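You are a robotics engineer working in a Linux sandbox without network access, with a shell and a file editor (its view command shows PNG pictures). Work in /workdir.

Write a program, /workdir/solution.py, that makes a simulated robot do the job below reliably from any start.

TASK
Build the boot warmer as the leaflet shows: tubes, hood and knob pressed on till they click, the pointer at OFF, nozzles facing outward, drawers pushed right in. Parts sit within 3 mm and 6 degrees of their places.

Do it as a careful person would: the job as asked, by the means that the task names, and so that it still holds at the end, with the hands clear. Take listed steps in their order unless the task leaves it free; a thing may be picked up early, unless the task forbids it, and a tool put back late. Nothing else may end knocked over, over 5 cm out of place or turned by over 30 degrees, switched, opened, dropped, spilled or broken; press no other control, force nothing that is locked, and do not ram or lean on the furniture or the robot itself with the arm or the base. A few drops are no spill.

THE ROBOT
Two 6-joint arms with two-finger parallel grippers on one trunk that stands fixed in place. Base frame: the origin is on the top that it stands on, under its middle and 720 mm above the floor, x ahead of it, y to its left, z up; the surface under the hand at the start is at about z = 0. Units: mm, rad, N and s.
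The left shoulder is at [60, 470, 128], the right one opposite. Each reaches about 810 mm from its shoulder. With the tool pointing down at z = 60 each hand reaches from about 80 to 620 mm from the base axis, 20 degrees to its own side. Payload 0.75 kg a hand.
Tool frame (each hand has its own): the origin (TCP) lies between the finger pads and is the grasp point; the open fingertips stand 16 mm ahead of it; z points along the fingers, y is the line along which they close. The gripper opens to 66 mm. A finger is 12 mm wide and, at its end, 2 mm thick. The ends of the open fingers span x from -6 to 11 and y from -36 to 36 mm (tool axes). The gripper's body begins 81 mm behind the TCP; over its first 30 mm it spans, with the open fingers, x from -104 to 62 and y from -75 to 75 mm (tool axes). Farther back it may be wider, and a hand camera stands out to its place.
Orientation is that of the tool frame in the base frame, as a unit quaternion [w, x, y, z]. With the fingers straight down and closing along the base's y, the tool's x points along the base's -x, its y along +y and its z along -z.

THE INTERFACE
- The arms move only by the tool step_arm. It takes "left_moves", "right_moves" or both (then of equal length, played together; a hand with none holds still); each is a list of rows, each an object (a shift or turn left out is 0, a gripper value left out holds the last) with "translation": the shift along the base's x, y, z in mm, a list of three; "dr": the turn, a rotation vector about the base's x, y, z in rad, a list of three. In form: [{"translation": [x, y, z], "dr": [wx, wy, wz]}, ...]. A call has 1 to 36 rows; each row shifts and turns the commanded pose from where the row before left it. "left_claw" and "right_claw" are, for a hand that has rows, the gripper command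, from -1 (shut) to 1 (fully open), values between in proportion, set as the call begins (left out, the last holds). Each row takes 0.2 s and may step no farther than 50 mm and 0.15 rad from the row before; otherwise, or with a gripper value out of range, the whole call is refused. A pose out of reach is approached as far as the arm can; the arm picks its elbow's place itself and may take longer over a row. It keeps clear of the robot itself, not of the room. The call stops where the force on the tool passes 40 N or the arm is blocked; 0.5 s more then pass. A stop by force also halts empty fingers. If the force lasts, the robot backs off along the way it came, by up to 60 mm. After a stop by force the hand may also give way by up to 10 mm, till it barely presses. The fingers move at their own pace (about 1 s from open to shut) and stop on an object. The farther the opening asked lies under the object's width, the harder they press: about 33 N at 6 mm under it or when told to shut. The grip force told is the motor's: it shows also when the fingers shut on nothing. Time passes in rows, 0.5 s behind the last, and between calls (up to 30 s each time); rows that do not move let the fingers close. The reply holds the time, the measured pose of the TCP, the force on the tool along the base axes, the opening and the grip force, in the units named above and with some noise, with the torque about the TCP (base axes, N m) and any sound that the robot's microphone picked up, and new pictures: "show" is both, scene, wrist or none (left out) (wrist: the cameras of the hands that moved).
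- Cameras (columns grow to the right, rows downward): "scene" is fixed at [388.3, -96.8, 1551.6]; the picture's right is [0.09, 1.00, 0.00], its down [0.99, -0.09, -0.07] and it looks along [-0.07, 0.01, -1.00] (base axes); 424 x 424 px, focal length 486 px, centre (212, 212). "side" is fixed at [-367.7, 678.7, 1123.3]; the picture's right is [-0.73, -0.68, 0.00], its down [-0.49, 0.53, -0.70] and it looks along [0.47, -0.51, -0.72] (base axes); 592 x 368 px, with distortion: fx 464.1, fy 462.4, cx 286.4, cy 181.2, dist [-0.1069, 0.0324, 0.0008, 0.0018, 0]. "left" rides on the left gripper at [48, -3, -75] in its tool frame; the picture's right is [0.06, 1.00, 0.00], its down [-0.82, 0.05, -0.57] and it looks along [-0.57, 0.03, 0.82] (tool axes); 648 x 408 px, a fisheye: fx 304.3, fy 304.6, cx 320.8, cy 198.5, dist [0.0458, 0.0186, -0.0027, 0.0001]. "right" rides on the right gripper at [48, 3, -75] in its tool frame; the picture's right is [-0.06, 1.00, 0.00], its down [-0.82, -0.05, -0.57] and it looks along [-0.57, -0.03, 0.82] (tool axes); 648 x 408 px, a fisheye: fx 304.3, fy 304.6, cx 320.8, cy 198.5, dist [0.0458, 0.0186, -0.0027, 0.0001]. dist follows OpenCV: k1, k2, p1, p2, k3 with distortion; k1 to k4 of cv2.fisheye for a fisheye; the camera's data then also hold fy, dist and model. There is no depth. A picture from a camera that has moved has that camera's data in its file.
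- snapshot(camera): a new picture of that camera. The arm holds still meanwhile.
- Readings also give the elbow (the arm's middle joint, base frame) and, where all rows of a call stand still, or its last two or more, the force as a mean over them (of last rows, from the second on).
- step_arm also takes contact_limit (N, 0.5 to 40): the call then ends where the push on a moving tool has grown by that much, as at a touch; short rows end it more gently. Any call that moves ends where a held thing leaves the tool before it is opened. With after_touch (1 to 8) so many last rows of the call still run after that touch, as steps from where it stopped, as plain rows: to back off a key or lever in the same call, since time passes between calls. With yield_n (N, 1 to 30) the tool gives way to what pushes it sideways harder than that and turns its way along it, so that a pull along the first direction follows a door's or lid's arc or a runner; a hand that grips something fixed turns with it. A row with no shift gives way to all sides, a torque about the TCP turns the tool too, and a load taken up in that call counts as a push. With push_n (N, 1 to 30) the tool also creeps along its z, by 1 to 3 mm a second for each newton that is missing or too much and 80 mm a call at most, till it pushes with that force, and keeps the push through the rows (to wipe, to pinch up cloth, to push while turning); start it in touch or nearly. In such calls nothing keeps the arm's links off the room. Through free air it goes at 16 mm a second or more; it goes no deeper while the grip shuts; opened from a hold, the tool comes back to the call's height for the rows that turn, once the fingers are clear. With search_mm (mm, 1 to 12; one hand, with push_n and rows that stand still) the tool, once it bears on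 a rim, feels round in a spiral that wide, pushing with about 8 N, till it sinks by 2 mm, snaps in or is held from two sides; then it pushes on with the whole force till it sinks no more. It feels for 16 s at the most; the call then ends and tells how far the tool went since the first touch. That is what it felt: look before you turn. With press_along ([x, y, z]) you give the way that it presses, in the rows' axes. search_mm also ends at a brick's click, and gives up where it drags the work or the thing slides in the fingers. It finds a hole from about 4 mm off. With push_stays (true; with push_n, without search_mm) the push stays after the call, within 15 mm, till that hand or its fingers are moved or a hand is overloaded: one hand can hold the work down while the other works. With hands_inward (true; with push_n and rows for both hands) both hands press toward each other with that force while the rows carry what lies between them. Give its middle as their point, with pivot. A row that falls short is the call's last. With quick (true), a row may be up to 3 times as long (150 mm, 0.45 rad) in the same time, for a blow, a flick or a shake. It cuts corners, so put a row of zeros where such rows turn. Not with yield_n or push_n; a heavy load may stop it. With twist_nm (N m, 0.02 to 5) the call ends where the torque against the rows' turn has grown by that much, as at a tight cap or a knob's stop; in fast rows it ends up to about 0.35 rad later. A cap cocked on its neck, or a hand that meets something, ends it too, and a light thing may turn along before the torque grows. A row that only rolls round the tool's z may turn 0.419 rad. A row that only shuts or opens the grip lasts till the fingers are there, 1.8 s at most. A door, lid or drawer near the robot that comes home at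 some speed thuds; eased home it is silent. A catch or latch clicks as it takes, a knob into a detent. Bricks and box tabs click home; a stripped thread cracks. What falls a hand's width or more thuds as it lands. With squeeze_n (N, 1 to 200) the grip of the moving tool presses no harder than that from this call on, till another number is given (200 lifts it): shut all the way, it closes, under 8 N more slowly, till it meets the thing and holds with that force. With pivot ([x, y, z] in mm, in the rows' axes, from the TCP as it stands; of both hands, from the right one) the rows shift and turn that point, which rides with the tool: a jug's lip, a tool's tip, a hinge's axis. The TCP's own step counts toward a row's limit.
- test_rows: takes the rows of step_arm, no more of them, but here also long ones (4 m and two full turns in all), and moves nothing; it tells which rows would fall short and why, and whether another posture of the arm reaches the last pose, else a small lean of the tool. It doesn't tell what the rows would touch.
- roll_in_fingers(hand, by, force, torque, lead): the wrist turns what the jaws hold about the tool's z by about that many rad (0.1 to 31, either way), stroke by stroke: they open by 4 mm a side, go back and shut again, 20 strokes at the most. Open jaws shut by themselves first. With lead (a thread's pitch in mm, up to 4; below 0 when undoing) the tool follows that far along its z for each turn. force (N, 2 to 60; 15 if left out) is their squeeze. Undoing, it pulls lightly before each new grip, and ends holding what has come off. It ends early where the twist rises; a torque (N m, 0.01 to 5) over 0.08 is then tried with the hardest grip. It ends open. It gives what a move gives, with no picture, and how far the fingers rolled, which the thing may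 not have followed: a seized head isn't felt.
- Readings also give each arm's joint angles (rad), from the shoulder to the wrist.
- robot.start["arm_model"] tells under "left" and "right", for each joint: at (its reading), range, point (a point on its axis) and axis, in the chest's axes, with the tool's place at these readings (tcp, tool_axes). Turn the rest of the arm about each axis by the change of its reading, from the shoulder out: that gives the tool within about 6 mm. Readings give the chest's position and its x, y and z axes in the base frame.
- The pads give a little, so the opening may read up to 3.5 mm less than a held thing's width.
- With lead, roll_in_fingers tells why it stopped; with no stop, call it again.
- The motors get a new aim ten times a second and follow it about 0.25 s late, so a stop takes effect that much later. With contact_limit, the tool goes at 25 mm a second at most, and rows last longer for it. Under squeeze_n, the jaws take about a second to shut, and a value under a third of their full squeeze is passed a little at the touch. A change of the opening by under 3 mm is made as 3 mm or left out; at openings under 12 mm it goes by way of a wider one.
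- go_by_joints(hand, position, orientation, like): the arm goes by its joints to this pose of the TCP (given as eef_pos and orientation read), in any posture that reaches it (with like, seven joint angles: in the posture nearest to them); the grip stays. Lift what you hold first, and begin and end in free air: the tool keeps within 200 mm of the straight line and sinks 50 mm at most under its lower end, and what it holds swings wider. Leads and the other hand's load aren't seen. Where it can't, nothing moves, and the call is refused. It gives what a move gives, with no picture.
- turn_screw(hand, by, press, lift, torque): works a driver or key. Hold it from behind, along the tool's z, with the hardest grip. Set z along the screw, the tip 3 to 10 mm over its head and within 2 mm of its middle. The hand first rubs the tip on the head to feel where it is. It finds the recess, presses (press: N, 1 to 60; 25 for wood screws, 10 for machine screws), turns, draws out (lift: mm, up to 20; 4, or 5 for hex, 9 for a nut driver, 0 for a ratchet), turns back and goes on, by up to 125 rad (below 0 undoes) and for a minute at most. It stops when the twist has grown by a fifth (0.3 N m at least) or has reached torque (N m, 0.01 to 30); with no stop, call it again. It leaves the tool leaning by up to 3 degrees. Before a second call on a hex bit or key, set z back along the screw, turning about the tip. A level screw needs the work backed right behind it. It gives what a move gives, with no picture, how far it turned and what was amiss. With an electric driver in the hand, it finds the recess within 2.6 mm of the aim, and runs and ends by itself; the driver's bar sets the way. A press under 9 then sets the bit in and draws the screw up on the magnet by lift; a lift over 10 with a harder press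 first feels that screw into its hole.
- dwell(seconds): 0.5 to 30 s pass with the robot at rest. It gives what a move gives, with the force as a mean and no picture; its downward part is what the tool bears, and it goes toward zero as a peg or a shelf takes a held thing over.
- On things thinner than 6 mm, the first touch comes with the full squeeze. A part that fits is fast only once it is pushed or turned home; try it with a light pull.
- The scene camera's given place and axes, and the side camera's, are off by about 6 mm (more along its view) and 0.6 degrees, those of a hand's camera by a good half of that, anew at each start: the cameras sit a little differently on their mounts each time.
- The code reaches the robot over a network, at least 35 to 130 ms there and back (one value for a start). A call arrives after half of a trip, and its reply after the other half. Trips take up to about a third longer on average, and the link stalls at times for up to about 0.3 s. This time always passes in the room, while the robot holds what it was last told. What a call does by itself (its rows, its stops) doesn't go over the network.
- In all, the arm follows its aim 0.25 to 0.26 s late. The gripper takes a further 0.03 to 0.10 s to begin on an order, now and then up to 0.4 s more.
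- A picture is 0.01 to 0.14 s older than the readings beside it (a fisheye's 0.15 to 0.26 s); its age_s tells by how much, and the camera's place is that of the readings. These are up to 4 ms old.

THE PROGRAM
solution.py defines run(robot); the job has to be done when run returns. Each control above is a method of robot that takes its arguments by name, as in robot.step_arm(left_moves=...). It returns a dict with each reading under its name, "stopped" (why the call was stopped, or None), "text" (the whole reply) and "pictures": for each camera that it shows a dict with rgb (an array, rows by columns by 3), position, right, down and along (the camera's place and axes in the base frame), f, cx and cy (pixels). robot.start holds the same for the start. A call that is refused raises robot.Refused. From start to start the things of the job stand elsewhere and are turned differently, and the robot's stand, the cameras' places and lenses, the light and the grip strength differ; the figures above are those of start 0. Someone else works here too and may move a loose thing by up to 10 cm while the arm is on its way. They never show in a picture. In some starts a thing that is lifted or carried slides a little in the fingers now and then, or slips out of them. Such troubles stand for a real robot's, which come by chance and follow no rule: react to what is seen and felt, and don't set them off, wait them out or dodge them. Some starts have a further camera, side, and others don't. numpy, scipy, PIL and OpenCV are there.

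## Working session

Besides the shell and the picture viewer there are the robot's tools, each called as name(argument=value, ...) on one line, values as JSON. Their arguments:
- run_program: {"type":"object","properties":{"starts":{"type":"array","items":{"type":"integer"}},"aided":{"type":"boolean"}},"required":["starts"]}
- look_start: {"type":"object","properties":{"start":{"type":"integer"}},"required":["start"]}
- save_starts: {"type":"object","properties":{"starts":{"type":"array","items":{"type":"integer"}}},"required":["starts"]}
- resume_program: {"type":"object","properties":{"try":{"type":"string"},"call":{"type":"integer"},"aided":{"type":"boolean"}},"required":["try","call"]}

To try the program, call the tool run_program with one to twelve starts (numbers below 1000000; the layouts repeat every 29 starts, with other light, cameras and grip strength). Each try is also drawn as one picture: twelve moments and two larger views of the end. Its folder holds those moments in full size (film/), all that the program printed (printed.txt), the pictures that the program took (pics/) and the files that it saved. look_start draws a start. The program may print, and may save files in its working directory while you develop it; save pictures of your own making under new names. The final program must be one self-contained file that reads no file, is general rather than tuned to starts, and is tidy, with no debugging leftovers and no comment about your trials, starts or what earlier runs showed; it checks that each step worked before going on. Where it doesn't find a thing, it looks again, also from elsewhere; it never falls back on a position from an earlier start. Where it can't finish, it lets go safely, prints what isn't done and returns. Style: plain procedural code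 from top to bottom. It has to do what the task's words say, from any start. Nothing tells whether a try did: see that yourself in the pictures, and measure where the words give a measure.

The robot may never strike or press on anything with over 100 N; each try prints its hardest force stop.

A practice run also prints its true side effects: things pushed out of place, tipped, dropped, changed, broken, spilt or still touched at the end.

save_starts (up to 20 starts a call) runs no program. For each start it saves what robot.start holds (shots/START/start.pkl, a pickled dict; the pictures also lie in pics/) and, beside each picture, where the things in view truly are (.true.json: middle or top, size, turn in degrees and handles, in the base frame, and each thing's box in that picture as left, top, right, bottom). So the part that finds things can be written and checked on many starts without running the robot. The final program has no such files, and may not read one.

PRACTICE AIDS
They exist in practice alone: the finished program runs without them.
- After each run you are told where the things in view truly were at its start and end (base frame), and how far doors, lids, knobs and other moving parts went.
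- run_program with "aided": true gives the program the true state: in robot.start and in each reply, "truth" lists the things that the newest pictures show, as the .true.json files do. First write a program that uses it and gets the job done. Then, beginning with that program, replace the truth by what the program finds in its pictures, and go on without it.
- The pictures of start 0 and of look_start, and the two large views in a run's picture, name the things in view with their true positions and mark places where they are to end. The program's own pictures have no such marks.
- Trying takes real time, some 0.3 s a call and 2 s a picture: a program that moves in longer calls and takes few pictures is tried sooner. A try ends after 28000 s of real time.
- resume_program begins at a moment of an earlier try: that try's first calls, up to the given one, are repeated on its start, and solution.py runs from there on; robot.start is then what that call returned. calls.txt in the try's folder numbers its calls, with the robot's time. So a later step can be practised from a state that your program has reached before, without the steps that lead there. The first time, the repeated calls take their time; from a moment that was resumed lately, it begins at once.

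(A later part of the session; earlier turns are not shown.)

```bash
cd /workdir; cat src/65_find* src/70_plan*
```

```text
# ---------------------------------------------------------------- finding the parts

CELL, CLEAR_FIT, PALE = 4.0, 0.53, ("white", "grey")


def uncovered(view, covers):
    """A mask of the pixels that neither the fingers nor these shapes cover."""
    mask = cv2.circle(np.zeros(view.colour.shape[:2], np.uint8), (int(view.lens["cx"]), int(view.lens["cy"])), 350, 1, -1)
    for model, T in [*view.covers, *covers]:
        quads = apply(invert(view.camera) @ T, model.quads)
        quads = quads[quads[..., 2].min(1) > 0]
        rims = np.linspace(quads, np.roll(quads, -1, 1), 4, endpoint=False, axis=2).reshape(-1, 16, 3)
        for rim in np.round(project(view.lens, rims)).astype(np.int32):
            cv2.fillConvexPoly(mask, rim, 0)
    return cv2.erode(mask, np.ones((7, 7)), borderValue=0)


def cue(paint, view):
    """Where a picture speaks for a part of this paint.

    Pale parts stand out from the table only by their edges; for them, the phase holds twice the heading of a level edge.
    """
    soft = cv2.GaussianBlur(view.colour, (0, 0), 0.8)
    match = paint_match(paint, soft)
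    if paint not in PALE:
        return np.dstack([match, 0 * match])
    light = np.log(soft[..., 2] + 0.15)
    tangents = np.dstack([cv2.Sobel(light, -1, 0, 1), -cv2.Sobel(light, -1, 1, 0)])
    strength = ramp(norm(tangents), 0.08, 0.45) * cv2.dilate(match, np.ones((5, 5)))
    at, field = strength > 0, np.zeros(strength.shape, np.complex64)
    pixels = np.argwhere(at)[:, ::-1]
    planes = np.cross(rays(view.lens, pixels), rays(view.lens, pixels + unit(tangents[at]))) @ view.camera[:3, :3].T
    field[at] = -strength[at] * np.exp(2j * np.arctan2(planes[:, 1], planes[:, 0]))
    return cv2.GaussianBlur(np.dstack([field.real, field.imag]), (0, 0), 1.5)


def gather_votes(paint, views, covers, low, high):
    """For each cell of a box, the mean cue of the views that see it."""
    axes = [np.arange(a, b, CELL, dtype=np.float32) for a, b in zip(low, high)]
    cells, total = grid(*axes), 0
    for view in views:
        lines = apply(invert(view.camera).astype(np.float32), cells)
        layers = (np.dstack([cue(paint, view), np.ones(view.colour.shape[:2])]) * uncovered(view, covers)[..., None]).astype(np.float32)
        total = total + sample(layers, project(view.lens, lines)) * ramp(norm(lines), 650, 300)[:, None]
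    return ((total[:, 0] + 1j * total[:, 1]) / (total[:, 2] + 0.5)).astype(np.complex64).reshape([len(axis) for axis in axes])


def turn_between(kind, a, b):
    """The least angle between two poses of a part, given the turns that leave it the same."""
    traces = np.einsum("ij,kij->k", a[:3, :3], (b @ kind.alike)[:, :3, :3])
    return np.arccos(np.clip((traces.max() - 1) / 2, -1, 1))


def resting(kind, up):
    """The pose of a part that rests on the plane z = 0 with this direction up, and its middle over the origin."""
    T = invert(frame(np.zeros(3), up, Y if abs(up[1]) < 0.9 else X))
    T[:3, 3] = -np.r_[apply(T, kind.middle)[:2], apply(T, kind.hull)[:, 2].min()]
    return T


def stencil(kind, T):
    """Points and weights that sum up the votes for a part at T: its top's edges, or its inside against its surroundings."""
    def some(values):
        return values[np.random.default_rng(0).permutation(len(values))[:60]]

    if kind.paint in PALE:
        ends = apply(T, kind.model.ends[kind.model.sharp | kind.model.printed])
        ends = ends[(ends[..., 2].min(1) > ends[..., 2].max() - 3) & (norm(ends[:, 1] - ends[:, 0]) > 10)]
        marks = some(np.array([[*point, np.arctan2(*(b - a)[1::-1])]
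                               for a, b in ends for point in np.linspace(a, b, int(norm(b - a) / 2))]))
        return marks[:, :3], np.exp(-2j * marks[:, 3]) / len(marks)
    points, normals = apply(T, kind.points), kind.normals @ T[:3, :3].T
    within, around = some((points - 3 * normals)[normals[:, 2] > -0.3]), (points + 7 * normals)[np.abs(normals[:, 2]) < 0.8]
    around = some(around[(cKDTree(points).query(around)[0] > 6) & (around[:, 2] > 0.4 * points[:, 2].max())])
    return np.vstack([within, around]), np.r_[np.full(len(within), 1 / len(within)), np.full(len(around), -0.8 / len(around))]


def could_lie(work, kind, T, slack):
    """Whether a part at T rests on something and stays out of all else, if T may be off by slack."""
    points = apply(T, kind.points)
    support, others = support_gap(work, points), nearest(part_cloud(work), points, 15)[0]
    fixed = np.minimum(support, np.minimum(room_gap(work, points) + 8, BENCH_END - points[:, 1]))
    return (fixed < -slack).mean() < 0.06 and (others < 2.5).mean() < 0.15 and min(support.min(), others.min()) < slack


def guesses(work, kind, votes, low, count):
    """Resting poses of a part that match the votes, in up to count groups of one place each, the best first."""
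    places = grid(*[low[k] + CELL * np.arange(votes.shape[k]) for k in (0, 1)], [low[2] + 20.0])
    free = (room_gap(work, places) > -8) & (support_gap(work, places + 15 * Z) > 0)
    free &= np.all([norm(places[:, :2] - arm.stand[:2, 3]) > 95 for arm in work.arms.values()], 0)
    most = np.abs(votes[..., 3:]).max(2)
    promise = (cv2.GaussianBlur(most, (0, 0), 3) - 0.7 * cv2.GaussianBlur(most, (0, 0), 10)).ravel() * free
    likely = np.argsort(-promise)[:3500 if kind.paint in (*PALE, "dark") else 1000]
    places = (places[likely, None] + np.outer([-20, -16, -12, -8, 0, 8], Z)).reshape(-1, 3)
    padded, found = np.pad(votes, 30), []
    strides = np.array(padded.strides) // padded.itemsize
    cells = (np.round((places - low) / CELL).astype(int) + 30) @ strides
    for up in kind.rests:
        rest = resting(kind, up)
        points, weights = stencil(kind, rest)
        for yaw in np.arange(0, 360, 10) * DEG:
            turned = about(2, yaw) @ rest
            if (yaw and turn_between(kind, rest, turned) < 0.15) or (yaw > 3.1 and len(kind.alike) == 2 and abs(up[2]) == 1):
                continue
            offsets = np.round(apply(about(2, yaw), points) / CELL).astype(int) @ strides
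            phase = np.exp(-2j * yaw) if kind.paint in PALE else 1
            scores = ((weights * phase).astype(np.complex64) @ padded.take(cells + offsets[:, None])).real
            scores *= 1 - 0.008 * np.maximum(places[:, 2] - low[2] - 12, 0)
            for _ in range(6):
                best = scores.argmax()
                found.append(Record(score=scores[best], at=places[best], T=pose(places[best]) @ turned))
                scores[norm(places[:, :2] - places[best, :2]) < 25] = 0
    groups = []
    for guess in sorted(found, key=lambda guess: -guess.score):
        near = next((group for group in groups if norm(group[0].at[:2] - guess.at[:2]) < 35), None)
        if not near:
            if len(groups) < count and guess.score > (0.1 if kind.paint in PALE else 0.25) and could_lie(work, kind, guess.T, 9):
                groups.append([guess])
        elif len(near) < (2 if kind in TUBES else 5) and guess.score > 0.7 * near[0].score:
            if all(turn_between(kind, guess.T, other.T) > 0.7 for other in near):
                if kind not in TUBES or abs(guess.T[:3, 2] @ near[0].T[:3, 2]) < 0.8:
                    near.append(guess)
    return groups


def covers_near(work, place, but=None):
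    """The base and the parts that may hide something at this place."""
    return [(BASE, work.base)] + [(part.kind.model, part.T) for part in work.parts
                                  if part is not but and norm(part.T[:2, 3] - place[:2]) < 200]


def aim_pointer(T, views):
    """Turns a knob's pose so that its pointer lies on the white mark, or faces down if there is none to be seen."""
    T = T if T[2, 2] > 0 else T @ pose(17.9 * Z, np.pi * X)
    turns = T @ about(2, np.arange(120) * 3 * DEG)
    points, whiteness = apply(turns, grid(np.arange(3, 13), [-0.7, 0.7], [17.9])), 0
    for view in views:
        colours = sample(view.colour, project(view.lens, apply(invert(view.camera), points)))
        whiteness = whiteness + (colours[..., 1] / (colours[..., 0] + 0.1)).mean(1) * paint_match("red", colours).mean()
    return turns[whiteness.argmax()] if whiteness.max() > 1.15 * np.median(whiteness) else T @ pose(17.9 * Z, np.pi * X)


def slide_tube(kind, T, views, covers, reach, flips=(0,)):
    """Slides a tube along its axis, maybe also end for end, to where its flange and its ends meet edges."""
    shifts, tries = np.outer(np.arange(-reach, reach + 1, 1.5), Z), []
    masks = [uncovered(view, covers) for view in views]
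    for flip in flips:
        start, scores = T @ pose(kind.middle, flip * X) @ pose(-kind.middle), np.zeros(len(shifts))
        for view, mask in zip(views, masks):
            line = outline(kind.model, start, Record(**{**vars(view), "covers": []}), 4)
            if len(line.points):
                pixels = project(view.lens, apply(invert(view.camera) @ start, line.points + shifts[:, None]))
                line = Record(**{key: np.concatenate([value] * len(shifts)) for key, value in vars(line).items()})
                line.pixels = pixels.reshape(-1, 2)
                offset, clear = find_edges(view, line, 1.5)
                scores += ((clear * np.exp(-0.4 * offset ** 2) - 0.3).reshape(len(shifts), -1) * sample(mask, pixels)).sum(1)
        tries.append((scores.max(), start @ pose(shifts[scores.argmax()])))
    return max(tries, key=lambda tried: tried[0])[1]


def likeliest(fits, margin):
    """The first of the fits, unless another gains more by this share of its edges' length."""
    return max(fits, key=lambda found: found.gain + margin * (fits[0].length + 200) * (found is fits[0]))


def fit_part(kind, T, views, covers, spread, reaches):
    """Fits a part to the views, also from the poses that are easily mistaken for the one found; upside down is the least likely."""
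    def from_pose(start):
        found = fit(kind.model, start, views, spread, reaches, pose(apply(start, kind.middle)), covers)
        found.gain -= 0.15 * (found.length + 200) * (found.T[2, 2] < -0.7)
        return found

    found = from_pose(T)
    found = likeliest([found, *[from_pose(found.T @ slip) for slip in kind.slips]], 0.03)
    found.kind, found.views = kind, len(views)
    return found


def measure(work, kind, T, views, but=None, rough=True, most=6):
    """Fits a part that lies about at T to the views that show it best."""
    middle = apply(T, kind.middle)
    covers = covers_near(work, middle, but)
    shown = [len(outline(kind.model, T, view, 12, covers[:1]).points) for view in views]
    views = [views[k] for k in np.argsort(shown)[::-1][:most] if shown[k] > 0.2 * max(shown)]
    if rough or kind is KNOB:
        T = fit(kind.model, T, views, [0.15] * 3 + [6] * 3, (10, 7, 5, 3), pose(middle), covers, 6).T
    if kind in TUBES:
        T = slide_tube(kind, T, views, covers, *((36, (0, np.pi)) if rough else (9,)))
    if kind is KNOB and views:
        T = aim_pointer(T, views)
    if most < 6:
        return fit(kind.model, T, views, [0.05] * 3 + [2.5] * 3, (2.5, 1.5), pose(apply(T, kind.middle)), covers, 5)
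    return fit_part(kind, T, views, covers, [0.05] * 3 + [2.5] * 3, (4, 2.5, 1.5))


def measure_again(work, part, views):
    """Fits a known part to new views, searching more widely if it fits poorly where it was."""
    found = measure(work, part.kind, part.T, views, part, rough=False)
    return found if found.met > 0.6 else likeliest([found, measure(work, part.kind, part.T, views, part)], 0.06)


def level(T):
    return pose([*T[:2, 3], 0], rotvec(T[:3, :3]) * Z)


def fit_support(model, T, views, near, covers):
    """The pose of the base or the board as the views see it around a place; None if it is not there."""
    fits = [fit(model, T, views, [0.006] * 3 + [3] * 3, (*wide, 5, 3, 2, 1.5), pose(near), covers) for wide in ((), (12, 8))]
    lying = [found for found in fits if norm(found.moved[:2]) < 1.2 * DEG and abs(found.moved[5]) < 3.5]
    found = likeliest(lying or fits, 0.03)
    note("   support %.2f" % found.met, found.length, found.moved * [57, 57, 57, 1, 1, 1], len(lying))  #D
    keep(views[-1], model, found.T)  #D
    if found.length > 300 and found.met < 0.3:
        return None
    return found.T if lying and found.length > 300 else T


def follow(known, seen):
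    """The new record of a support's pose; a change within the doubt of one sighting is taken up only in part."""
    change = untwist(invert(known) @ level(seen))
    return known @ twist(change * (1 if norm(change * [0, 0, 140, 1, 1, 0]) > 3.5 else 0.3))


def sight_board(work, views, near):
    seen = fit_support(BOARD, work.board, views, near, covers_near(work, near))
    if seen is not None:
        work.board = follow(work.board, seen)
    return seen


def sight_base(work, views, near, start=None):
    """Measures the base with the tubes that stand on it, and moves the built parts along in the record."""
    tubes = [part for part in work.parts if part.seat and part.kind in TUBES]
    model = shape(*BASE.skins, *[(apply(part.seat.T, rings), paints) for part in tubes for rings, paints in part.kind.model.skins])
    covers = [(part.kind.model, part.T) for part in work.parts if part not in tubes and norm(part.T[:2, 3] - near[:2]) < 260]
    seen = fit_support(model, work.base if start is None else start, views, near, covers)
    if seen is not None:
        before, work.base = work.base, follow(work.base, seen)
        for part in [part for part in work.parts if part.seat]:
            part.T = work.base @ invert(before) @ part.T
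    return seen


def sight_fixtures(work, views):
    """Follows the base and the board if they have been moved."""
    before = work.base
    if sight_base(work, views, work.base[:3, 3] + BASE_TOP * Z) is None:
        turns, shifts = [(0, 1), (0, 1), (0.6, 0.04)], [(130, 6.5), (130, 6.5), (0, 1)]
        starts = [match_landmarks(view, np.eye(4), turns, shifts, False) for view in views]
        sight_base(work, views, work.base[:3, 3] + BASE_TOP * Z, max(starts, key=lambda start: start[1])[0])
    if sight_board(work, views, work.board[:3, 3]) is None:
        work.board = work.base @ invert(before) @ work.board
        sight_board(work, views, work.board[:3, 3])


def add_part(work, found):
    """Takes a fitted part into the record, if it is clear enough and has room there."""
    if found.met > 0.36 and found.views > 1 and could_lie(work, found.kind, found.T, 4):
        work.parts.append(Record(kind=found.kind, T=found.T, met=found.met, seat=None, holds=found.kind.holds))


def is_between(corners, point):
    return (point[:2] > corners[0]).all() and (point[:2] < corners[1]).all()


def spot_parts(work, kinds, views, corners, floor=0):
    """Adds the parts of these kinds that the views show between two corners of the bench, and are not known yet."""
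    low, high = np.column_stack([corners, [floor, floor + 30]])
    for paint in dict.fromkeys(kind.paint for kind in kinds):
        alike = [kind for kind in kinds if kind.paint == paint]
        covers = [(part.kind.model, part.T) for part in work.parts] + [(BASE, work.base)] * (paint == "dark")
< truncated lines 274-328 >
...re lacking."""
    for corners in HALVES.values():
        if set(kinds) & set(lacking(work)):
            review(work, corners, 12)


def take_stock(work):
    """Calibrates the arms and finds the parts."""
    for arm in work.arms.values():
        spot_parts(work, [kind for kind, _ in KINDS], calibrate(work, arm), HALVES[arm.hand])
    work.unseen_height = -100
    lacking(work)
    for part in [part for part in work.parts if part.met < CLEAR_FIT]:
        review(work, around(apply(part.T, part.kind.middle), 90), 5)
    search_bench(work, lacking(work))


# ---------------------------------------------------------------- planning

LIFT, HOVER, CLEARING = 45 * Z, 22, 3.5


def berth(T, out, leaving=False, seat=None, holder=False):
    """A pose that a part leaves or reaches by the shift out: where it lies, a seat on the base, a holder or a flat place."""
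    return Record(T=T, out=out, way=out + HOVER * unit(out) * (not leaving), leaving=leaving, seat=seat, holder=holder)


def in_the_way(part, place, cloud):
    """The loose parts that lie on a part as it leaves a berth, or too near its way as it arrives."""
    points = apply(place.T, part.kind.few) + np.multiply.outer([0, 0.15, 0.3, 0.5, 0.75, 1], place.way)[:, None]
    distances, numbers = nearest(cloud, points, 7)
    if place.leaving:
        numbers *= ((points - cloud.tree.data[numbers]) * cloud.normals[numbers]).sum(-1) < -0.8 * np.maximum(distances, 3.5)
    owners = cloud.owners[numbers[numbers > 0]]
    return {other for other in set(owners) if not other.seat and (owners == other).sum() > 3 * place.leaving}


def stance(work, arm, part, place, cloud, pinned, wanted):
    """The ways of an arm to hold a part at a berth; their costs are too low until check_stance has seen them."""
    tools, blockers = place.T @ part.kind.alike[:, None] @ part.holds.grips, in_the_way(part, place, cloud)
    able = (tools[..., 2, 2] < 0.2) & wanted & (part.holds.firm if place.seat else True)
    corners = apply(tools[able], BODY_CORNERS).astype(np.float32)
    clear = np.minimum(support_gap(work, corners), room_gap(work, corners)).min(1, initial=99) > 8
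    able[able] = clear
    some, qs, plain = tools[able], np.zeros((5, *able.shape, 6)), np.full(able.shape, np.inf)
    reached = solve(arm, np.array([some, some @ pose(-30 * Z), some @ pose(-60 * Z), pose(place.way / 2) @ some, pose(place.way) @ some]))
    cost = strain(reached).max(0) + 0.3 * (1 + some[:, 2, 2]) + CLEARING * len(blockers)
    cost[np.abs(reached - reached[0]).max((0, 2)) > 0.8] = np.inf
    if not blockers.isdisjoint(pinned):
        cost += 3 * CLEARING if place.leaving else np.inf
    for hand, middle, tool in work.failures:
        if hand == arm.hand and norm(middle - apply(place.T, part.kind.middle)) < 25:
            cost += 2.5 * ramp(norm((some - tool)[:, :3, :3].reshape(-1, 9)), 1.0, 0.3)
    qs[:, able], plain[able] = reached, cost
    cost = plain.copy()
    cost[able] += CLEARING * nearest(cloud, corners[clear], 5)[1].any(1) * (not blockers)
    return Record(arm=arm, place=place, tools=tools, qs=qs, plain=plain, cost=cost, blockers=blockers - set(pinned), checked={})


def check_stance(work, spot, turn, grip, width, cloud, pinned):
    """Finds how tight one way of holding is, which parts stand in its way, and the fingers' best opening for it."""
    def tightness(qs, opening):
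        fixed, loose, owners = gaps(work, spot.arm, qs, opening, cloud)
        guard, blockers = guard_gap(qs, opening).min(), set(spot.blockers)
        if fixed.min() < -2.5 or guard < -14:
            return Record(cost=np.inf, blockers=blockers, opening=opening)
        cost = 1.8 * ramp(fixed.min(), 7, -1) ** 3 + 8 * ramp(guard, 6, -14) + (8 - 2 * fixed.min()) * (fixed.min() < 0)
        cost += 2 * ramp(backdrop_gap(apply(spot.tools[turn, grip], hand_points(opening))).min(), 3, -14)
        for other in set(owners[loose < 9]) - blockers:
            room = np.where(owners == other, loose, 100)
            price = 1.5 * ramp(room.min(), 9, 1) ** 3 + 0.2 * (room < 2).sum(1).max()
            if room[:, len(FINGER_POINTS):].min() < 0 or (other.seat and room.min() < 1.3) or price > 8:
                price = np.inf
            if price > CLEARING and not other.seat and other not in pinned:
                price = CLEARING
                blockers.add(other)
            cost += price
        return Record(cost=cost, blockers=blockers, opening=opening)

    qs = spot.qs[:, turn, grip]
    found = carrying = tightness(qs[[0, 3, 4]], width)
    if carrying.cost < np.inf:
        found = tightness(qs[:3], min(width + 22, 66))
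        for more, price in ((14, 0.3), (9, 0.9)):
            if found.cost > price and width + more < 65:
                narrow = tightness(qs[:3], width + more)
                narrow.cost += price
                found = min(found, narrow, key=lambda found: found.cost)
        found.blockers |= carrying.blockers
    spot.cost[turn, grip] = spot.plain[turn, grip] + max(carrying.cost, found.cost)
    spot.checked[turn, grip] = found


def cheapest(work, options, clouds, pinned, limit):
    """The first leg of the cheapest option under the limit; an option is a price, a part and a pair of stances for each leg."""
    def best_grip(part, leg):
        total = part.holds.costs + leg[0].cost.min(0) + leg[1].cost.min(0)
        return total.argmin(), total.min()

    bounds = np.zeros(len(options))
    while options and bounds.min() < limit:
        chosen = bounds.argmin()
        price, part, legs = options[chosen]
        picks = [best_grip(part, leg) for leg in legs]
        total = price + sum(cost for _, cost in picks)
        if total > bounds[chosen]:
            bounds[chosen] = total
            continue
        ways = [(spot, spot.cost[:, grip].argmin(), grip) for leg, (grip, _) in zip(legs, picks) for spot in leg]
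        unchecked = [way for way in ways if way[1:] not in way[0].checked]
        if not unchecked:
            start, end = (Record(place=spot.place, turn=part.kind.alike[turn], tool=spot.tools[turn, grip],
                                 **vars(spot.checked[turn, grip])) for spot, turn, grip in ways[:2])
            return Record(cost=total, part=part, arm=ways[0][0].arm, grip=ways[0][2], start=start, end=end)
        spot, turn, grip = unchecked[0]
        check_stance(work, spot, turn, grip, part.holds.widths[grip], clouds[part], pinned)
    return None


def holder_berths(work, kind):
    """Poses in which a part can stand in a free holder; a nozzle can also stand in a built tube."""
    places = np.vstack([TUBE_HOLDERS, NOZZLE_HOLDERS]) if kind is NOZZLE else TUBE_HOLDERS if kind in TUBES else []
    mouths = [work.board @ pose([*at, HOLDER_TOP]) for at in places]
    if kind is NOZZLE and all(seat.part for seat in work.seats if seat.kind in TUBES):
        mouths += [work.base @ seat.T for seat in work.seats if seat.kind is NOZZLE]
    return [berth(mouth @ turn, SPIGOT * Z, holder=True) for mouth in mouths for turn in (SPINS[::2] if kind is NOZZLE else SPINS[:1])
            if all(norm(part.T[:3, 3] - mouth[:3, 3]) > 8 for part in work.parts)]


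def flat_berths(work, part, cloud, keep_free):
    """Poses in which a part can rest, turned any way, at a few roomy places on the board or the table."""
    reach = np.ptp(part.kind.hull, axis=0).max() / 2 + 3
    spots = grid(np.arange(-260, 101, 12), np.arange(-520, 521, 12), [25.0])
    fixture = apply(work.board, FIXTURE_POINTS[FIXTURE_POINTS[:, 2] > 15])
    room = cKDTree(np.vstack([fixture, cloud.tree.data[::5], keep_free])[:, :2]).query(spots[:, :2])[0]
    room = np.minimum(room, room_gap(work, spots) - 20) - reach
    over_edge = (np.abs(apply(invert(work.board), spots)[:, :2]) - [145, 420]).max(1)
    found, ups = [], part.kind.stands if part.T[2, 2] > -0.7 else part.kind.rests
    for arm in work.arms.values():
        score = np.minimum(room, 45) - 0.15 * np.abs(norm(spots[:, :2] - arm.stand[:2, 3]) - 350) - 0.03 * norm(spots - part.T[:3, 3])
        score[(room < 6) | (np.abs(over_edge) < reach)] = -np.inf
        for _ in range(2):
            best = score.argmax()
            if score[best] > -np.inf:
                at = pose([*spots[best, :2], BOARD_TOP * (over_edge[best] < 0)])
                found += [berth(at @ turn @ resting(part.kind, up), 0.1 * Z) for up in ups for turn in SPINS[::2]]
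            score[norm(spots - spots[best]) < 120] = -np.inf
    return found


def vary_holds(work, part):
    """Adds holds to the usual ones that lie a little askew, and so may get a part out of a tight place."""
    usual = part.kind.holds
    tools = part.T @ part.kind.alike[:, None] @ usual.grips
    corners = apply(tools, BODY_CORNERS)
    others = nearest(part_cloud(work, [part]), corners, 20)[0]
    room = np.minimum.reduce([support_gap(work, corners), room_gap(work, corners), others]).min(-1)
    reached = np.any([strain(solve(arm, tools)) < np.inf for arm in work.arms.values()], 0)
    promise = (ramp(room, -25, 8) ** 2 * (0.1 + reached) * (tools[..., 2, 2] < 0.2)).max(0) + 1e-6
    askew = [Record(T=hold.T @ pose(PINCH) @ twist(work.dice.uniform(-1, 1, 6) * [0.09, 0.14, 0.12, 2, 0, 2]) @ pose(-PINCH),
                    width=hold.width, firm=False, cost=hold.cost + 1)
             for hold in work.dice.choice(usual.rows, 1000 // len(part.kind.alike), p=promise / promise.sum())]
    part.holds = hold_table(usual.rows + [hold for hold in askew if is_clear(part.kind.skin, hold.T, hold.width)])


def seat_berth(work, seat):
    return berth(work.base @ seat.T, work.base[:3, :3] @ seat.out, seat=seat)


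def regrip(work, seat):
    """The leg that grips a part where it sits on its seat, to set it right."""
    part, goal, cloud = seat.part, seat_berth(work, seat), part_cloud(work, [seat.part])
    places = [berth(T, 0.1 * Z, leaving=True) for T in (part.T, goal.T)]
    options = [(0, part, [[stance(work, arm, part, place, cloud, work.parts, part.holds.firm) for place in places]])
               for arm in work.arms.values()]
    leg = cheapest(work, options, {part: cloud}, work.parts, 30)
    if not leg:
        raise NoWay("there is no way to grip it on its seat")
    held = part.T @ leg.start.turn
    leg.end.place, leg.end.turn = goal, max(part.kind.alike, key=lambda turn: np.trace((invert(goal.T @ turn) @ held)[:3, :3]))
    return leg


def way_out(work, arm):
    """The end of a leg that takes the held part, as it lies in the fingers, to a holder or a flat place; or None."""
    part, cloud = arm.held, part_cloud(work, [arm.held])
    held = Record(kind=part.kind, holds=hold_table([Record(T=invert(part.in_hand), width=part.width, firm=False, cost=0)]))
    places = holder_berths(work, part.kind) + flat_berths(work, part, cloud, np.zeros((1, 3)))
    spots = [stance(work, arm, held, place, cloud, work.parts, True) for place in places if norm(place.T[:2, 3] - arm.stand[:2, 3]) < 720]
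    leg = cheapest(work, [(1 - spot.place.T[2, 2], held, [(spot, spot)]) for spot in spots], {held: cloud}, work.parts, 30)
    return leg and leg.end


def choose(work, parts, seats, pinned=(), needed=()):
    """The next leg on the cheapest way of one of the parts to one of the seats.

    If other parts stand in that way, it is the leg that clears one of them away; pinned parts have to stay.
    A part that is being cleared away goes to a holder or a flat place, away from the needed points.
    """
    def stances(part, places, partners=None):
        made = []
        for arm in work.arms.values():
            wanted = np.any([spot.cost.min(0) < np.inf for spot in partners if spot.arm is arm], 0) if partners else True
            made += [stance(work, arm, part, place, clouds[part], pinned, wanted) for place in places
                     if np.any(wanted) and norm(place.T[:2, 3] - arm.stand[:2, 3]) < 720]
        return [spot for spot in made if spot.cost.min() < np.inf]

    def legs(starts, ends):
        return [(a, b) for a in starts for b in ends if a.arm is b.arm]

    lanes = [apply(work.base @ pose(share * seat.out) @ seat.T, DRAWER.few) for seat in work.seats for share in (0.5, 1.3, 2)
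             if seat.kind is DRAWER and not seat.part and parts[0].kind is not DRAWER]
    keep_free = cKDTree(np.vstack([np.zeros(3), *needed, *lanes]))
    clouds = {part: part_cloud(work, [part]) for part in parts}
    starts = {part: stances(part, [berth(part.T, LIFT, leaving=True)]) for part in parts}
    goals = [seat_berth(work, seat) for seat in seats]
    ends = {part: stances(part, [goal for goal in goals if goal.seat.kind is part.kind]) for part in parts}
    options = [(leg[1].place.seat.price, part, [leg]) for part in parts for leg in legs(starts[part], ends[part]) if not needed]
    best = cheapest(work, options, clouds, pinned, 30)
    for price, flat in ((2.0, False), (4.0 if parts[0].kind in (NOZZLE, *TUBES) else 2.0, True)):
        if best and best.cost < price + 1.2:
            break
        options = []
        for part in [part for part in parts if starts[part]]:
            for place in flat_berths(work, part, clouds[part], keep_free.data) if flat else holder_berths(work, part.kind):
                if keep_free.query(apply(place.T, part.kind.few))[0].min() > 12:
                    stops = stances(part, [place], starts[part] + ends[part])
                    for first in legs(starts[part], stops):
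                        options.append((price + 9 + work.dice.random() - place.T[2, 2], part, [first]))
                        options += [(price + last[1].place.seat.price, part, [first, last]) for last in legs(stops, ends[part])]
        best = cheapest(work, options, clouds, pinned, best.cost if best else 30) or best
    if not best:
        raise NoWay(f"there is no way to move the {parts[0].kind.name}")
    blockers = best.start.blockers | best.end.blockers
    if not blockers:
        return best
    hand = np.vstack([hand_points(60)[::8], BODY_POINTS[::3], apply(invert(best.part.holds.grips[best.grip]), best.part.kind.few)])
    swept = [apply(pose(share * end.place.way) @ end.tool, hand) for end in (best.start, best.end) for share in (0, 1)]
    highest = max(blockers, key=lambda other: apply(other.T, other.kind.middle)[2])
    try:
        return choose(work, [highest], [seat for seat in work.seats if not seat.part], [*pinned, best.part], [*needed, *swept])
    except NoWay:
        return choose(work, parts, seats, [*pinned, highest], needed)


def plan(work, parts, seats):
    """Chooses the next leg; where the usual holds are tight or will not do, also from holds that lie askew."""
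    for limit in (15, np.inf, np.inf):
        with suppress(NoWay):
            leg = choose(work, parts, seats)
            if leg.cost < limit or leg.grip >= len(leg.part.kind.holds.rows):
                return leg
        for part in parts:
            vary_holds(work, part)
    return choose(work, parts, seats)
```

```bash
cd /workdir; cat src/80_handle*
```

```text
# ---------------------------------------------------------------- handling the parts

SLIPS = [pose([x, 0, z], turn * Y) for x, z, turn in grid(np.arange(-8, 9, 4), np.arange(-15, 11, 5), np.arange(-2, 3) * 0.22)]
PECKS = sorted(grid(*[1.5 * np.arange(-2, 3)] * 2), key=lambda offset: norm(offset * [1, 1.1]))[:21]
ENTERED = {HOOD: 2.8, LONG_TUBE: 8, SHORT_TUBE: 8}  # a part this near its place has passed the rim


def is_holding(arm):
    return arm.held is not None and arm.opening > 0.6 * arm.held.width


def held_pose(arm):
    return tool_pose(arm) @ arm.held.in_hand


def sight_held(work, arm, view):
    """Measures how the held part lies in the fingers; if it fits worse than before, tries the ways it may have slipped."""
    def apart(a, b):
        return norm(apply(a, part.kind.hull) - apply(b, part.kind.hull)).mean()

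    def from_pose(start, reaches, spacing=3):
        found = fit(part.kind.model, start, [view], [0.02, 0.04, 0.02, 1, 0.6, 1], reaches, pinch, spacing=spacing)
        found.gain -= 0.005 * (found.length + 200) * apart(found.T, T)
        return found

    def refined(slipped):
        starts = []
        for tried in sorted((from_pose(start, (16, 10, 5), 9) for start in slipped), key=lambda tried: -tried.gain):
            if len(starts) < 8 and all(apart(tried.T, start) > 1.2 for start in starts):
                starts.append(tried.T)
        return [from_pose(start, fine) for start in starts]

    if not is_holding(arm):
        raise Trouble("it has slipped out")
    part, pinch, fine = arm.held, view.tool @ pose(PINCH), (5, 3.5, 2.5, 2)
    T = view.tool @ part.in_hand
    found = likeliest([from_pose(T, fine), from_pose(T, (14, 9, *fine))], 0.02)
    if not 0 < 0.9 * part.met_in_hand < found.met or norm(found.moved * [30, 30, 30, 1, 1, 1]) > 1.5:
        centred = pose(-PINCH - Y * apply(part.in_hand, part.pinched)[1]) @ part.in_hand
        found = likeliest([found, *refined(pinch @ slip @ centred for slip in SLIPS)], 0.03)
        if found.met < 0.55:
            tilt = 0.1 if part.kind is NOZZLE else 0.03
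            jolts = work.dice.normal(0, [tilt, 0.08, tilt, 2, 1, 2], (40, 6))
            down = view.tool[:3, :3] @ unit(view.tool[2, :3] * [-1, 0, -1])
            found = likeliest([found, *refined(pinch @ twist(jolt) @ invert(pinch) @ found.T for jolt in jolts),
                               *refined(pose(slide * down) @ T for slide in range(15, 56, 5))], 0.03)
    if part.kind is KNOB and found.T[2, 2] > 0.9:
        aimed = aim_pointer(found.T, [view])
        found = likeliest([from_pose(aimed, fine), found], 0.02) if aimed[2, 2] > 0.9 else found
    note("   held", "%.2f" % found.met, int(found.gain), six(pose(-PINCH) @ invert(view.tool) @ found.T @ invert(part.in_hand) @ pose(PINCH)), "open", arm.opening, off(part.kind, found.T))  #D
    keep(view, part.kind, found.T)  #D
    if found.met > max(0.25, 0.65 * part.met_in_hand):
        part.in_hand, part.met_in_hand = invert(view.tool) @ found.T, found.met
    part.T = view.tool @ part.in_hand


def sight_support(work, views, place):
    """Measures the base or the board where a berth lies on it; returns the berth's pose as these views see it."""
    on_base = place.seat or place.T[2, 3] > BASE_TOP - 10
    if not (on_base or place.holder):
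        return place.T
    local = invert(work.base if on_base else work.board) @ place.T
    seen = (sight_base if on_base else sight_board)(work, views, place.T[:3, 3])
    if seen is None:
        raise Trouble("its place is not where it was")
    place.T = (work.base if on_base else work.board) @ local
    return seen @ local


def is_between_pads(part):
    """Whether both pads reach well over the faces that they are to pinch."""
    x, y, z = apply(part.in_hand, part.kind.points).T
    covered = (np.abs(x - PINCH[0]) < 4) & (z < 4)
    return all((covered & (np.abs(y - side * part.width / 2) < 3)).any() for side in (1, -1))


def take(work, leg):
    """Grips a part; returns False, with the hand still open, if it lies elsewhere than the plan had it."""
    arm, part, views = leg.arm, leg.part, []
    park(work, work.arms[OTHER[arm.hand]])
    tool, part.T = leg.start.tool, part.T @ leg.start.turn
    for back in (60, 30):
        if views:
            glide(work, arm, tool @ pose(-45 * Z))
            reply = glide(work, arm, tool @ pose(-back * Z), picture=True)
        else:
            reply = travel(work, arm, solve(arm, tool @ pose(-back * Z)), leg.start.opening, picture=True)
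        views.append(look(arm, reply))
        found = measure_again(work, part, views)
        if len(views) > 1:
            alone = measure_again(work, part, views[1:])
            found = alone if alone.met > found.met + 0.12 or alone.met < 0.15 else found
        note("   seen %.2f" % found.met, six(pose(-apply(part.T, part.kind.middle)) @ found.T @ invert(part.T) @ pose(apply(part.T, part.kind.middle))), off(part.kind, found.T))  #D
        keep(views[-1], part.kind, found.T)  #D
        tool = found.T @ part.holds.grips[leg.grip]
        change = untwist(invert(leg.start.tool) @ tool)
        elsewhere = norm(change[3:]) > 7 or norm(change[:3]) > 0.2
        if found.met < (CLEAR_FIT if elsewhere else 0.3):
            raise Trouble("it is not where it was")
        part.T = found.T
        if elsewhere:
            return False
    settle(work, arm, tool @ pose(-12 * Z), PINCH, (1.5, 1.5, 2), 3)
    with suppress(Trouble):
        settle(work, arm, tool, PINCH, (1.2, 1.2, 1.2), 4)
    if norm(arm.force) > 10:
        ease(work, arm)
    part.in_hand, part.met_in_hand = invert(tool_pose(arm)) @ part.T, 0
    part.width, part.pinched = part.holds.widths[leg.grip], apply(part.holds.grips[leg.grip], PINCH)
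    if norm(tool_pose(arm)[:3, 3] - tool[:3, 3]) > 4 and not is_between_pads(part):
        raise Trouble("the fingers do not get round it")
    note("   at", six(invert(tool) @ tool_pose(arm)), arm.force)  #D
    step(work, arm, [{}] * 7, 0)
    note("   shut", arm.opening, part.width, arm.force)  #D
    if abs(arm.opening + 1 - part.width) > 4.5:
        raise Trouble("the grip is wrong")
    arm.held = part
    return True


def lift(work, arm):
    """Raises the held part, at first in short steps that end if it sticks, and higher by as much as it slides in the fingers."""
    tool, part = tool_pose(arm), arm.held
    gripped = apply(part.in_hand, part.kind.hull)
    for height in (6, 12, 20):
        glide(work, arm, pose(height * Z) @ tool, 0.2)
        if arm.force[2] < -16:
            raise Trouble("it is stuck")
    sight_held(work, arm, look(arm, glide(work, arm, pose(LIFT) @ tool, picture=True)))
    slide = apply(tool, gripped)[:, 2].min() - apply(tool @ part.in_hand, part.kind.hull)[:, 2].min()
    if slide > 10:
        glide(work, arm, pose(LIFT + slide * Z) @ tool)


def distance_to(arm, T, outward):
    """How far the held part still has to go to the pose T."""
    point = apply(invert(arm.held.in_hand), PINCH)
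    return (apply(tool_pose(arm), PINCH) - apply(T, point)) @ outward


def feed(work, arm, T, outward):
    """Moves the held part on toward the pose T, and a little beyond, in short steps until it bears on something."""
    aim, free, upright = distance_to(arm, T, outward), min(arm.force @ outward, 2), outward[2] > 0.5
    while aim > -9:
        aim -= 3 if not upright and (aim < 9 or aim > 60) else 5
        glide(work, arm, pose(aim * outward) @ T @ invert(arm.held.in_hand), 0.2, touching=True)
        lag = distance_to(arm, T, outward) - aim
        note("      feed %.1f lag %.1f" % (aim, lag), (held_pose(arm) - T)[:3, 3], arm.force)  #D
        if lag > (11 if upright else 7) or (arm.force @ outward - free > 6 and lag > 1):
            break


def feel_way_in(work, arm, T, tip):
    """Rubs the held part round on the rim that it bears on; if it sinks in, rights it and moves it on."""
    before = apply(held_pose(arm), tip)
    with suppress(Trouble):
        step(work, arm, [{}], push_n=9, search_mm=3.5, press_along=[0, 0, -1])
    after = apply(held_pose(arm), tip)
    ease(work, arm)
    note("      felt", after - before, (held_pose(arm) - T)[:3, 3], six(held_pose(arm) @ invert(T))[:3])  #D
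    if after[2] < before[2] - 1:
        T = pose((apply(held_pose(arm), tip) - apply(T, tip)) * [1, 1, 0]) @ T
        glide(work, arm, pose(distance_to(arm, T, Z) * Z) @ T @ invert(arm.held.in_hand), 0.1, touching=True)
        feed(work, arm, T, Z)


def push_home(work, arm, T, place, tip):
    """Pushes the held part into a berth from its mouth; returns whether it has got there."""
    def is_home(within):
        return place.seat.fast if clicks else distance_to(arm, T, outward) < within

    outward, clicks = unit(place.out), place.seat and place.seat.clicks
    upright, entered = outward[2] > 0.5, ENTERED.get(arm.held.kind, norm(place.out) - 4)
    feed(work, arm, T, outward)
    if not (place.seat or place.holder):
        ease(work, arm)
        return True
    if upright and not is_home(0) and distance_to(arm, T, outward) > entered:
        feel_way_in(work, arm, T, tip)
    for force in (12, 18, 24, 29, 33) if clicks else (12, 14, 16) if upright else (7, 8, 8):
        left = distance_to(arm, T, outward)
        if is_home(1.5) or left < -6 or (force > 12 and left > entered + 1):
            break
        give(work, arm, arm.force - force * outward)
        note("      press", force, (held_pose(arm) - T)[:3, 3], arm.force, six(held_pose(arm) @ invert(T))[:3])  #D
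        if not is_home(0) and 4 < distance_to(arm, T, outward) < left - 1.5:
            feed(work, arm, T, outward)
    ease(work, arm)
    note("      eased", (held_pose(arm) - T)[:3, 3], arm.force, (10 * arm.torque).round())  #D
    return is_home(4.5)


def draw_back(work, arm, T, place):
    """Takes the held part out of a berth that it has entered; returns False if it sits fast."""
    outward = unit(place.out)
    for aim in np.arange(distance_to(arm, T, outward) + 5, norm(place.out) + 6, 5):
        glide(work, arm, pose(aim * outward) @ T @ invert(arm.held.in_hand), 0.2, touching=True)
        if arm.force @ outward < -10 - 6 * outward[2]:
            feed(work, arm, T, outward)
            ease(work, arm)
            return False
    return True


def lowest_point(kind, T, outward):
    heights = apply(T, kind.hull) @ outward
    return kind.hull[heights < heights.min() + 1.5].mean(0)


def check_room(work, arm, T, place):
    """Makes sure that the hand can still bring the part to the pose T as it now holds it."""
    qs = solve(arm, np.array([T, pose(place.out) @ T]) @ invert(arm.held.in_hand))
    fixed, loose, _ = gaps(work, arm, qs, arm.opening, part_cloud(work, [arm.held]))
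    if not within_limits(qs) or min(fixed.min(), loose.min()) < -3:
        raise Trouble("it has slipped too far in the fingers")


def put(work, arm, place, turn):
    """Brings the held part to a berth; where it strikes the rim, it tries again a little to one side."""
    part, outward, views = arm.held, unit(place.out), []
    across, tip = frame(np.zeros(3), outward, X)[:3, :2], lowest_point(part.kind, place.T @ turn, outward)
    upright = outward[2] > 0.5
    reply = travel(work, arm, solve(arm, pose(place.way + 55 * Z * (not upright)) @ place.T @ turn @ invert(part.in_hand)), picture=True)
    for attempt, offset in enumerate([np.zeros(2), *PECKS[:5 if upright else None]]):
        views.append(look(arm, reply))
        sight_held(work, arm, views[-1])
        T = pose(across @ offset / (1 + upright)) @ sight_support(work, views[:1] + views[1:][-1:], place) @ turn
        check_room(work, arm, T, place)
        mouth = pose(place.out + 5 * outward) @ T @ invert(part.in_hand)
        if attempt:
            settle(work, arm, mouth, apply(part.in_hand, tip), 0.5 + 1.5 * np.abs(outward))
            note("   mouth", offset, apply(held_pose(arm), tip) - apply(T, tip), arm.force)  #D
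            if push_home(work, arm, T, place, tip) or not draw_back(work, arm, T, place):
                return
        elif not upright:
            glide(work, arm, pose(17 * outward) @ mouth)
        reply = glide(work, arm, pose(4 * outward) @ mouth, picture=True)
    raise Trouble("it does not go in")


def straighten(work, arm, place, turn):
    """Turns and pushes the held part, which sits badly on its seat, into place."""
    part, outward = arm.held, unit(place.out)
    view = look(arm, glide(work, arm, tool_pose(arm), picture=True))
    sight_held(work, arm, view)
    T = sight_support(work, [view], place) @ turn
    for _ in range(3):
        glide(work, arm, pose(distance_to(arm, T, outward) * outward) @ T @ invert(part.in_hand), 0.2)
    push_home(work, arm, T, place, lowest_point(part.kind, T, outward))


def let_go(work, arm, opening):
    """Opens the fingers and draws them back; returns the pictures taken on the way."""
    if is_holding(arm):
        arm.held.T = held_pose(arm)
    arm.held, tool = None, tool_pose(arm)
    step(work, arm, [{}] * 5, opening)
    glide(work, arm, tool @ pose(-12 * Z), 0.2)
    return [look(arm, glide(work, arm, tool @ pose(-back * Z), picture=True)) for back in (30, 60)]


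def check_seat(work, seat, views):
    """Notes how far the part on a seat is off, in shares of what is allowed; returns False if it is not seen there."""
    part, base = seat.part, sight_base(work, views, apply(work.base, seat.T[:3, 3]))
    found = measure_again(work, part, views)
    off_seat = untwist(invert((work.base if base is None else base) @ seat.T) @ found.T)
    note("   placed", part.kind.name, "%.2f" % found.met, off_seat * [57.3, 57.3, 57.3, 1, 1, 1], off(part.kind, found.T))  #D
    keep(views[-1], part.kind, found.T)  #D
    if base is None or found.met < 0.4 or norm(off_seat[3:]) > 14:
        return False
    part.T = work.base @ invert(base) @ found.T
    out = 0 if seat.clicks else off_seat[3:] @ seat.T[:3, :3].T @ unit(seat.out)
    seat.misfit = max(out / 3, abs(off_seat[2]) / (6 * DEG) * (part.kind in (KNOB, NOZZLE)))
    return True


def inspect(work, seats):
    """Looks at the parts on these seats, each from its own side; one that is not there counts as lost."""
    for arm in work.arms.values():
        mine = [seat for seat in seats if seat.part and (seat.T[1, 3] >= 0) == (arm.hand == "left")]
        for count in (4, 6):
            if mine:
                spots = np.array([apply(work.base @ seat.T, seat.kind.middle) + seat.out / 2 for seat in mine])
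                views = list(tour(work, arm, spots, count, (170, 260)))
                mine = [seat for seat in mine if views and not check_seat(work, seat, views)]
        for seat in [seat for seat in mine if not seat.fast]:
            work.parts.remove(seat.part)
            seat.part = None


def deliver(work, arm, end):
    """Puts the held part at the end of a leg, lets go and checks where it is."""
    part, seat = arm.held, end.place.seat
    (straighten if part.seat else put)(work, arm, end.place, end.turn)
    if seat:
        part.seat, seat.part, seat.misfit = seat, part, 0
    views = let_go(work, arm, end.opening)
    if not seat:
        found = measure_again(work, part, views)
        note("   left %.2f" % found.met, off(part.kind, found.T))  #D
        part.T = found.T
        if found.met < 0.4:
            review(work, around(part.T[:3, 3], 130), 6)
    elif seat.kind not in (HOOD, *TUBES) and (not check_seat(work, seat, views) or seat.misfit > 0.6):
        inspect(work, [seat])


def carry(work, leg):
    """Carries out one leg of a plan."""
    if take(work, leg):
        if not leg.part.seat:
            lift(work, leg.arm)
        deliver(work, leg.arm, leg.end)


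def withdraw(work, arm, end):
    """Takes the held part out of the berth where it has failed, raises it and looks how it now lies in the fingers."""
    if is_holding(arm) and norm((tool_pose(arm) - end.tool)[:3, 3]) < 90:
        with suppress(Trouble):
            if draw_back(work, arm, end.place.T @ end.turn, end.place):
                sight_held(work, arm, look(arm, travel(work, arm, solve(arm, pose(LIFT) @ tool_pose(arm)), picture=True)))


def set_down(work, arm):
    """Puts the held part into a holder or on a flat place; failing that, lowers it where it is."""
    part = arm.held
    for _ in range(3):
        end = way_out(work, arm) if is_holding(arm) else None
        if end:
            try:
                deliver(work, arm, end)
            except Trouble:
                work.failures.append((arm.hand, apply(end.place.T, part.kind.middle), end.tool))
                ease(work, arm)
                withdraw(work, arm, end)
    if is_holding(arm):
        T = held_pose(arm)
        feed(work, arm, pose(-apply(T, part.kind.hull)[:, 2].min() * Z) @ T, Z)
        ease(work, arm)
        let_go(work, arm, min(part.width + 14, 66))


def recover(work, leg):
    """Gets the hand free after a leg has failed, and looks where the parts now are."""
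    arm, part, seat = leg.arm, leg.part, leg.end.place.seat
    end = leg.end if arm.held else leg.start
    if arm.held and seat and seat.fast:
        part.seat, seat.part = seat, part
    work.failures.append((arm.hand, apply(end.place.T, part.kind.middle), end.tool))
    if not arm.held:
        vary_holds(work, part)
    ease(work, arm)
    place = apply(held_pose(arm) if arm.held else part.T, part.kind.middle)
    if is_holding(arm) and not part.seat and norm(tool_pose(arm)[:3, 3] - leg.start.tool[:3, 3]) > 15:
        withdraw(work, arm, end)
        set_down(work, arm)
    if arm.held and not is_holding(arm) and not part.seat:
        place = tool_pose(arm)[:3, 3]
        work.parts.remove(part)
    if min(norm((tool_pose(arm) - end.tool)[:3, 3]) for end in (leg.start, leg.end)) < 45:
        let_go(work, arm, end.opening)
    elif arm.held:
        arm.held = None
        step(work, arm, [{}] * 5, 66)
    if part.seat:
        inspect(work, [part.seat])
    elif part.kind in review(work, around(place, 150), 7):
        search_bench(work, [part.kind])
```

```bash
cd /workdir; cat src/90_main*
```

```text
# ---------------------------------------------------------------- the job

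def is_sound(seat, allowed):
    return seat.misfit <= allowed and seat.fast == seat.clicks


def pull_through(work, leg):
    """Recovers from a failed leg; returns whether the hand has got free."""
    for _ in range(3):
        with suppress(Trouble):
            recover(work, leg)
        if not leg.arm.held:
            return True
    return False


def fill(work, seats):
    """Does one step of the leaflet. A part that sits badly is set right on its seat or, if it sits loosely, put in anew."""
    kind, patience = seats[0].kind, 10 + 5 * len(seats)
    while patience > 0:
        patience -= 1
        crooked = next((seat for seat in seats if seat.part and not is_sound(seat, 0.7) and seat.mended < 3), None)
        if crooked:
            note("   crooked", kind.name, crooked.misfit, crooked.fast, "MEND")  #D
            crooked.mended += 1
            if kind in (CARTRIDGE, NOZZLE):
                crooked.part.seat, crooked.part, crooked = None, None, None
        free = [seat for seat in seats if not seat.part]
        parts = [part for part in work.parts if part.kind is kind and not part.seat]
        leg = None
        try:
            if crooked:
                leg = regrip(work, crooked)
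            elif not free:
                return
            elif parts:
                leg = plan(work, parts, free)
            else:
                patience -= 4
                search_bench(work, [kind])
                continue
            note("== #%d t=%.0f" % (work.robot.n, work.robot.last["time"]), leg.part.kind.name, leg.arm.hand, "cost %.1f" % leg.cost, "grip", leg.grip, "from", apply(leg.part.T, leg.part.kind.middle), "to", "MEND" if crooked else "seat" if leg.end.place.seat else "holder" if leg.end.place.holder else "flat", leg.end.place.T[:3, 3])  #D
            checkpoint(work)  #D
            carry(work, leg)
        except Trouble as trouble:
            print(f"{(leg.part.kind if leg else kind).name}: {trouble}; trying again")
            note("!! TROUBLE #%d" % work.robot.n, trouble)  #D
            if leg and not pull_through(work, leg):
                break
            if parts and not (leg or crooked):
                patience -= 3
                with suppress(Trouble):
                    review(work, around(parts[0].T[:3, 3], 150), 7)
    raise Trouble(f"the {kind.name} could not be fitted")


def wind_up(work):
    """Lets go of what is held, draws the arms back and tells what is not done."""
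    for arm in work.arms.values():
        with suppress(Trouble):
            if is_holding(arm):
                set_down(work, arm)
            arm.held = None
            if work.mast is not None:
                park(work, arm)
    for seat in work.seats:
        if not (seat.part and is_sound(seat, 1)):
            print(f"not done: a {seat.kind.name} is {'not quite home' if seat.part else 'not fitted'}")


def run(robot):
    robot = Logged(robot)  #D
    steps = leaflet_steps()
    work = Record(robot=robot, arms={}, parts=[], seats=[seat for seats in steps for seat in seats], failures=[],
                  board=np.eye(4), base=np.eye(4), mast=None, unseen_height=TALLEST, dice=np.random.default_rng(0))
    robot.work = work  #D
    try:
        restore(work) or (set_up(work), take_stock(work))  #D
        #F set_up(work)
        #F take_stock(work)
        for seats in steps:
            fill(work, seats)
        note("== #%d inspect" % work.robot.n)  #D
        checkpoint(work)  #D
        inspect(work, [seat for seat in work.seats if seat.kind in (DRAWER, KNOB, NOZZLE)])
        for seats in steps:
            fill(work, seats)
    except (Trouble, ArithmeticError, ValueError) as trouble:
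        print(trouble)
        note("!! GAVE UP", traceback.format_exc())  #D
    except Exception:  #D
        note("!! CRASH", traceback.format_exc())  #D
    wind_up(work)
    finish(work)  #D
```

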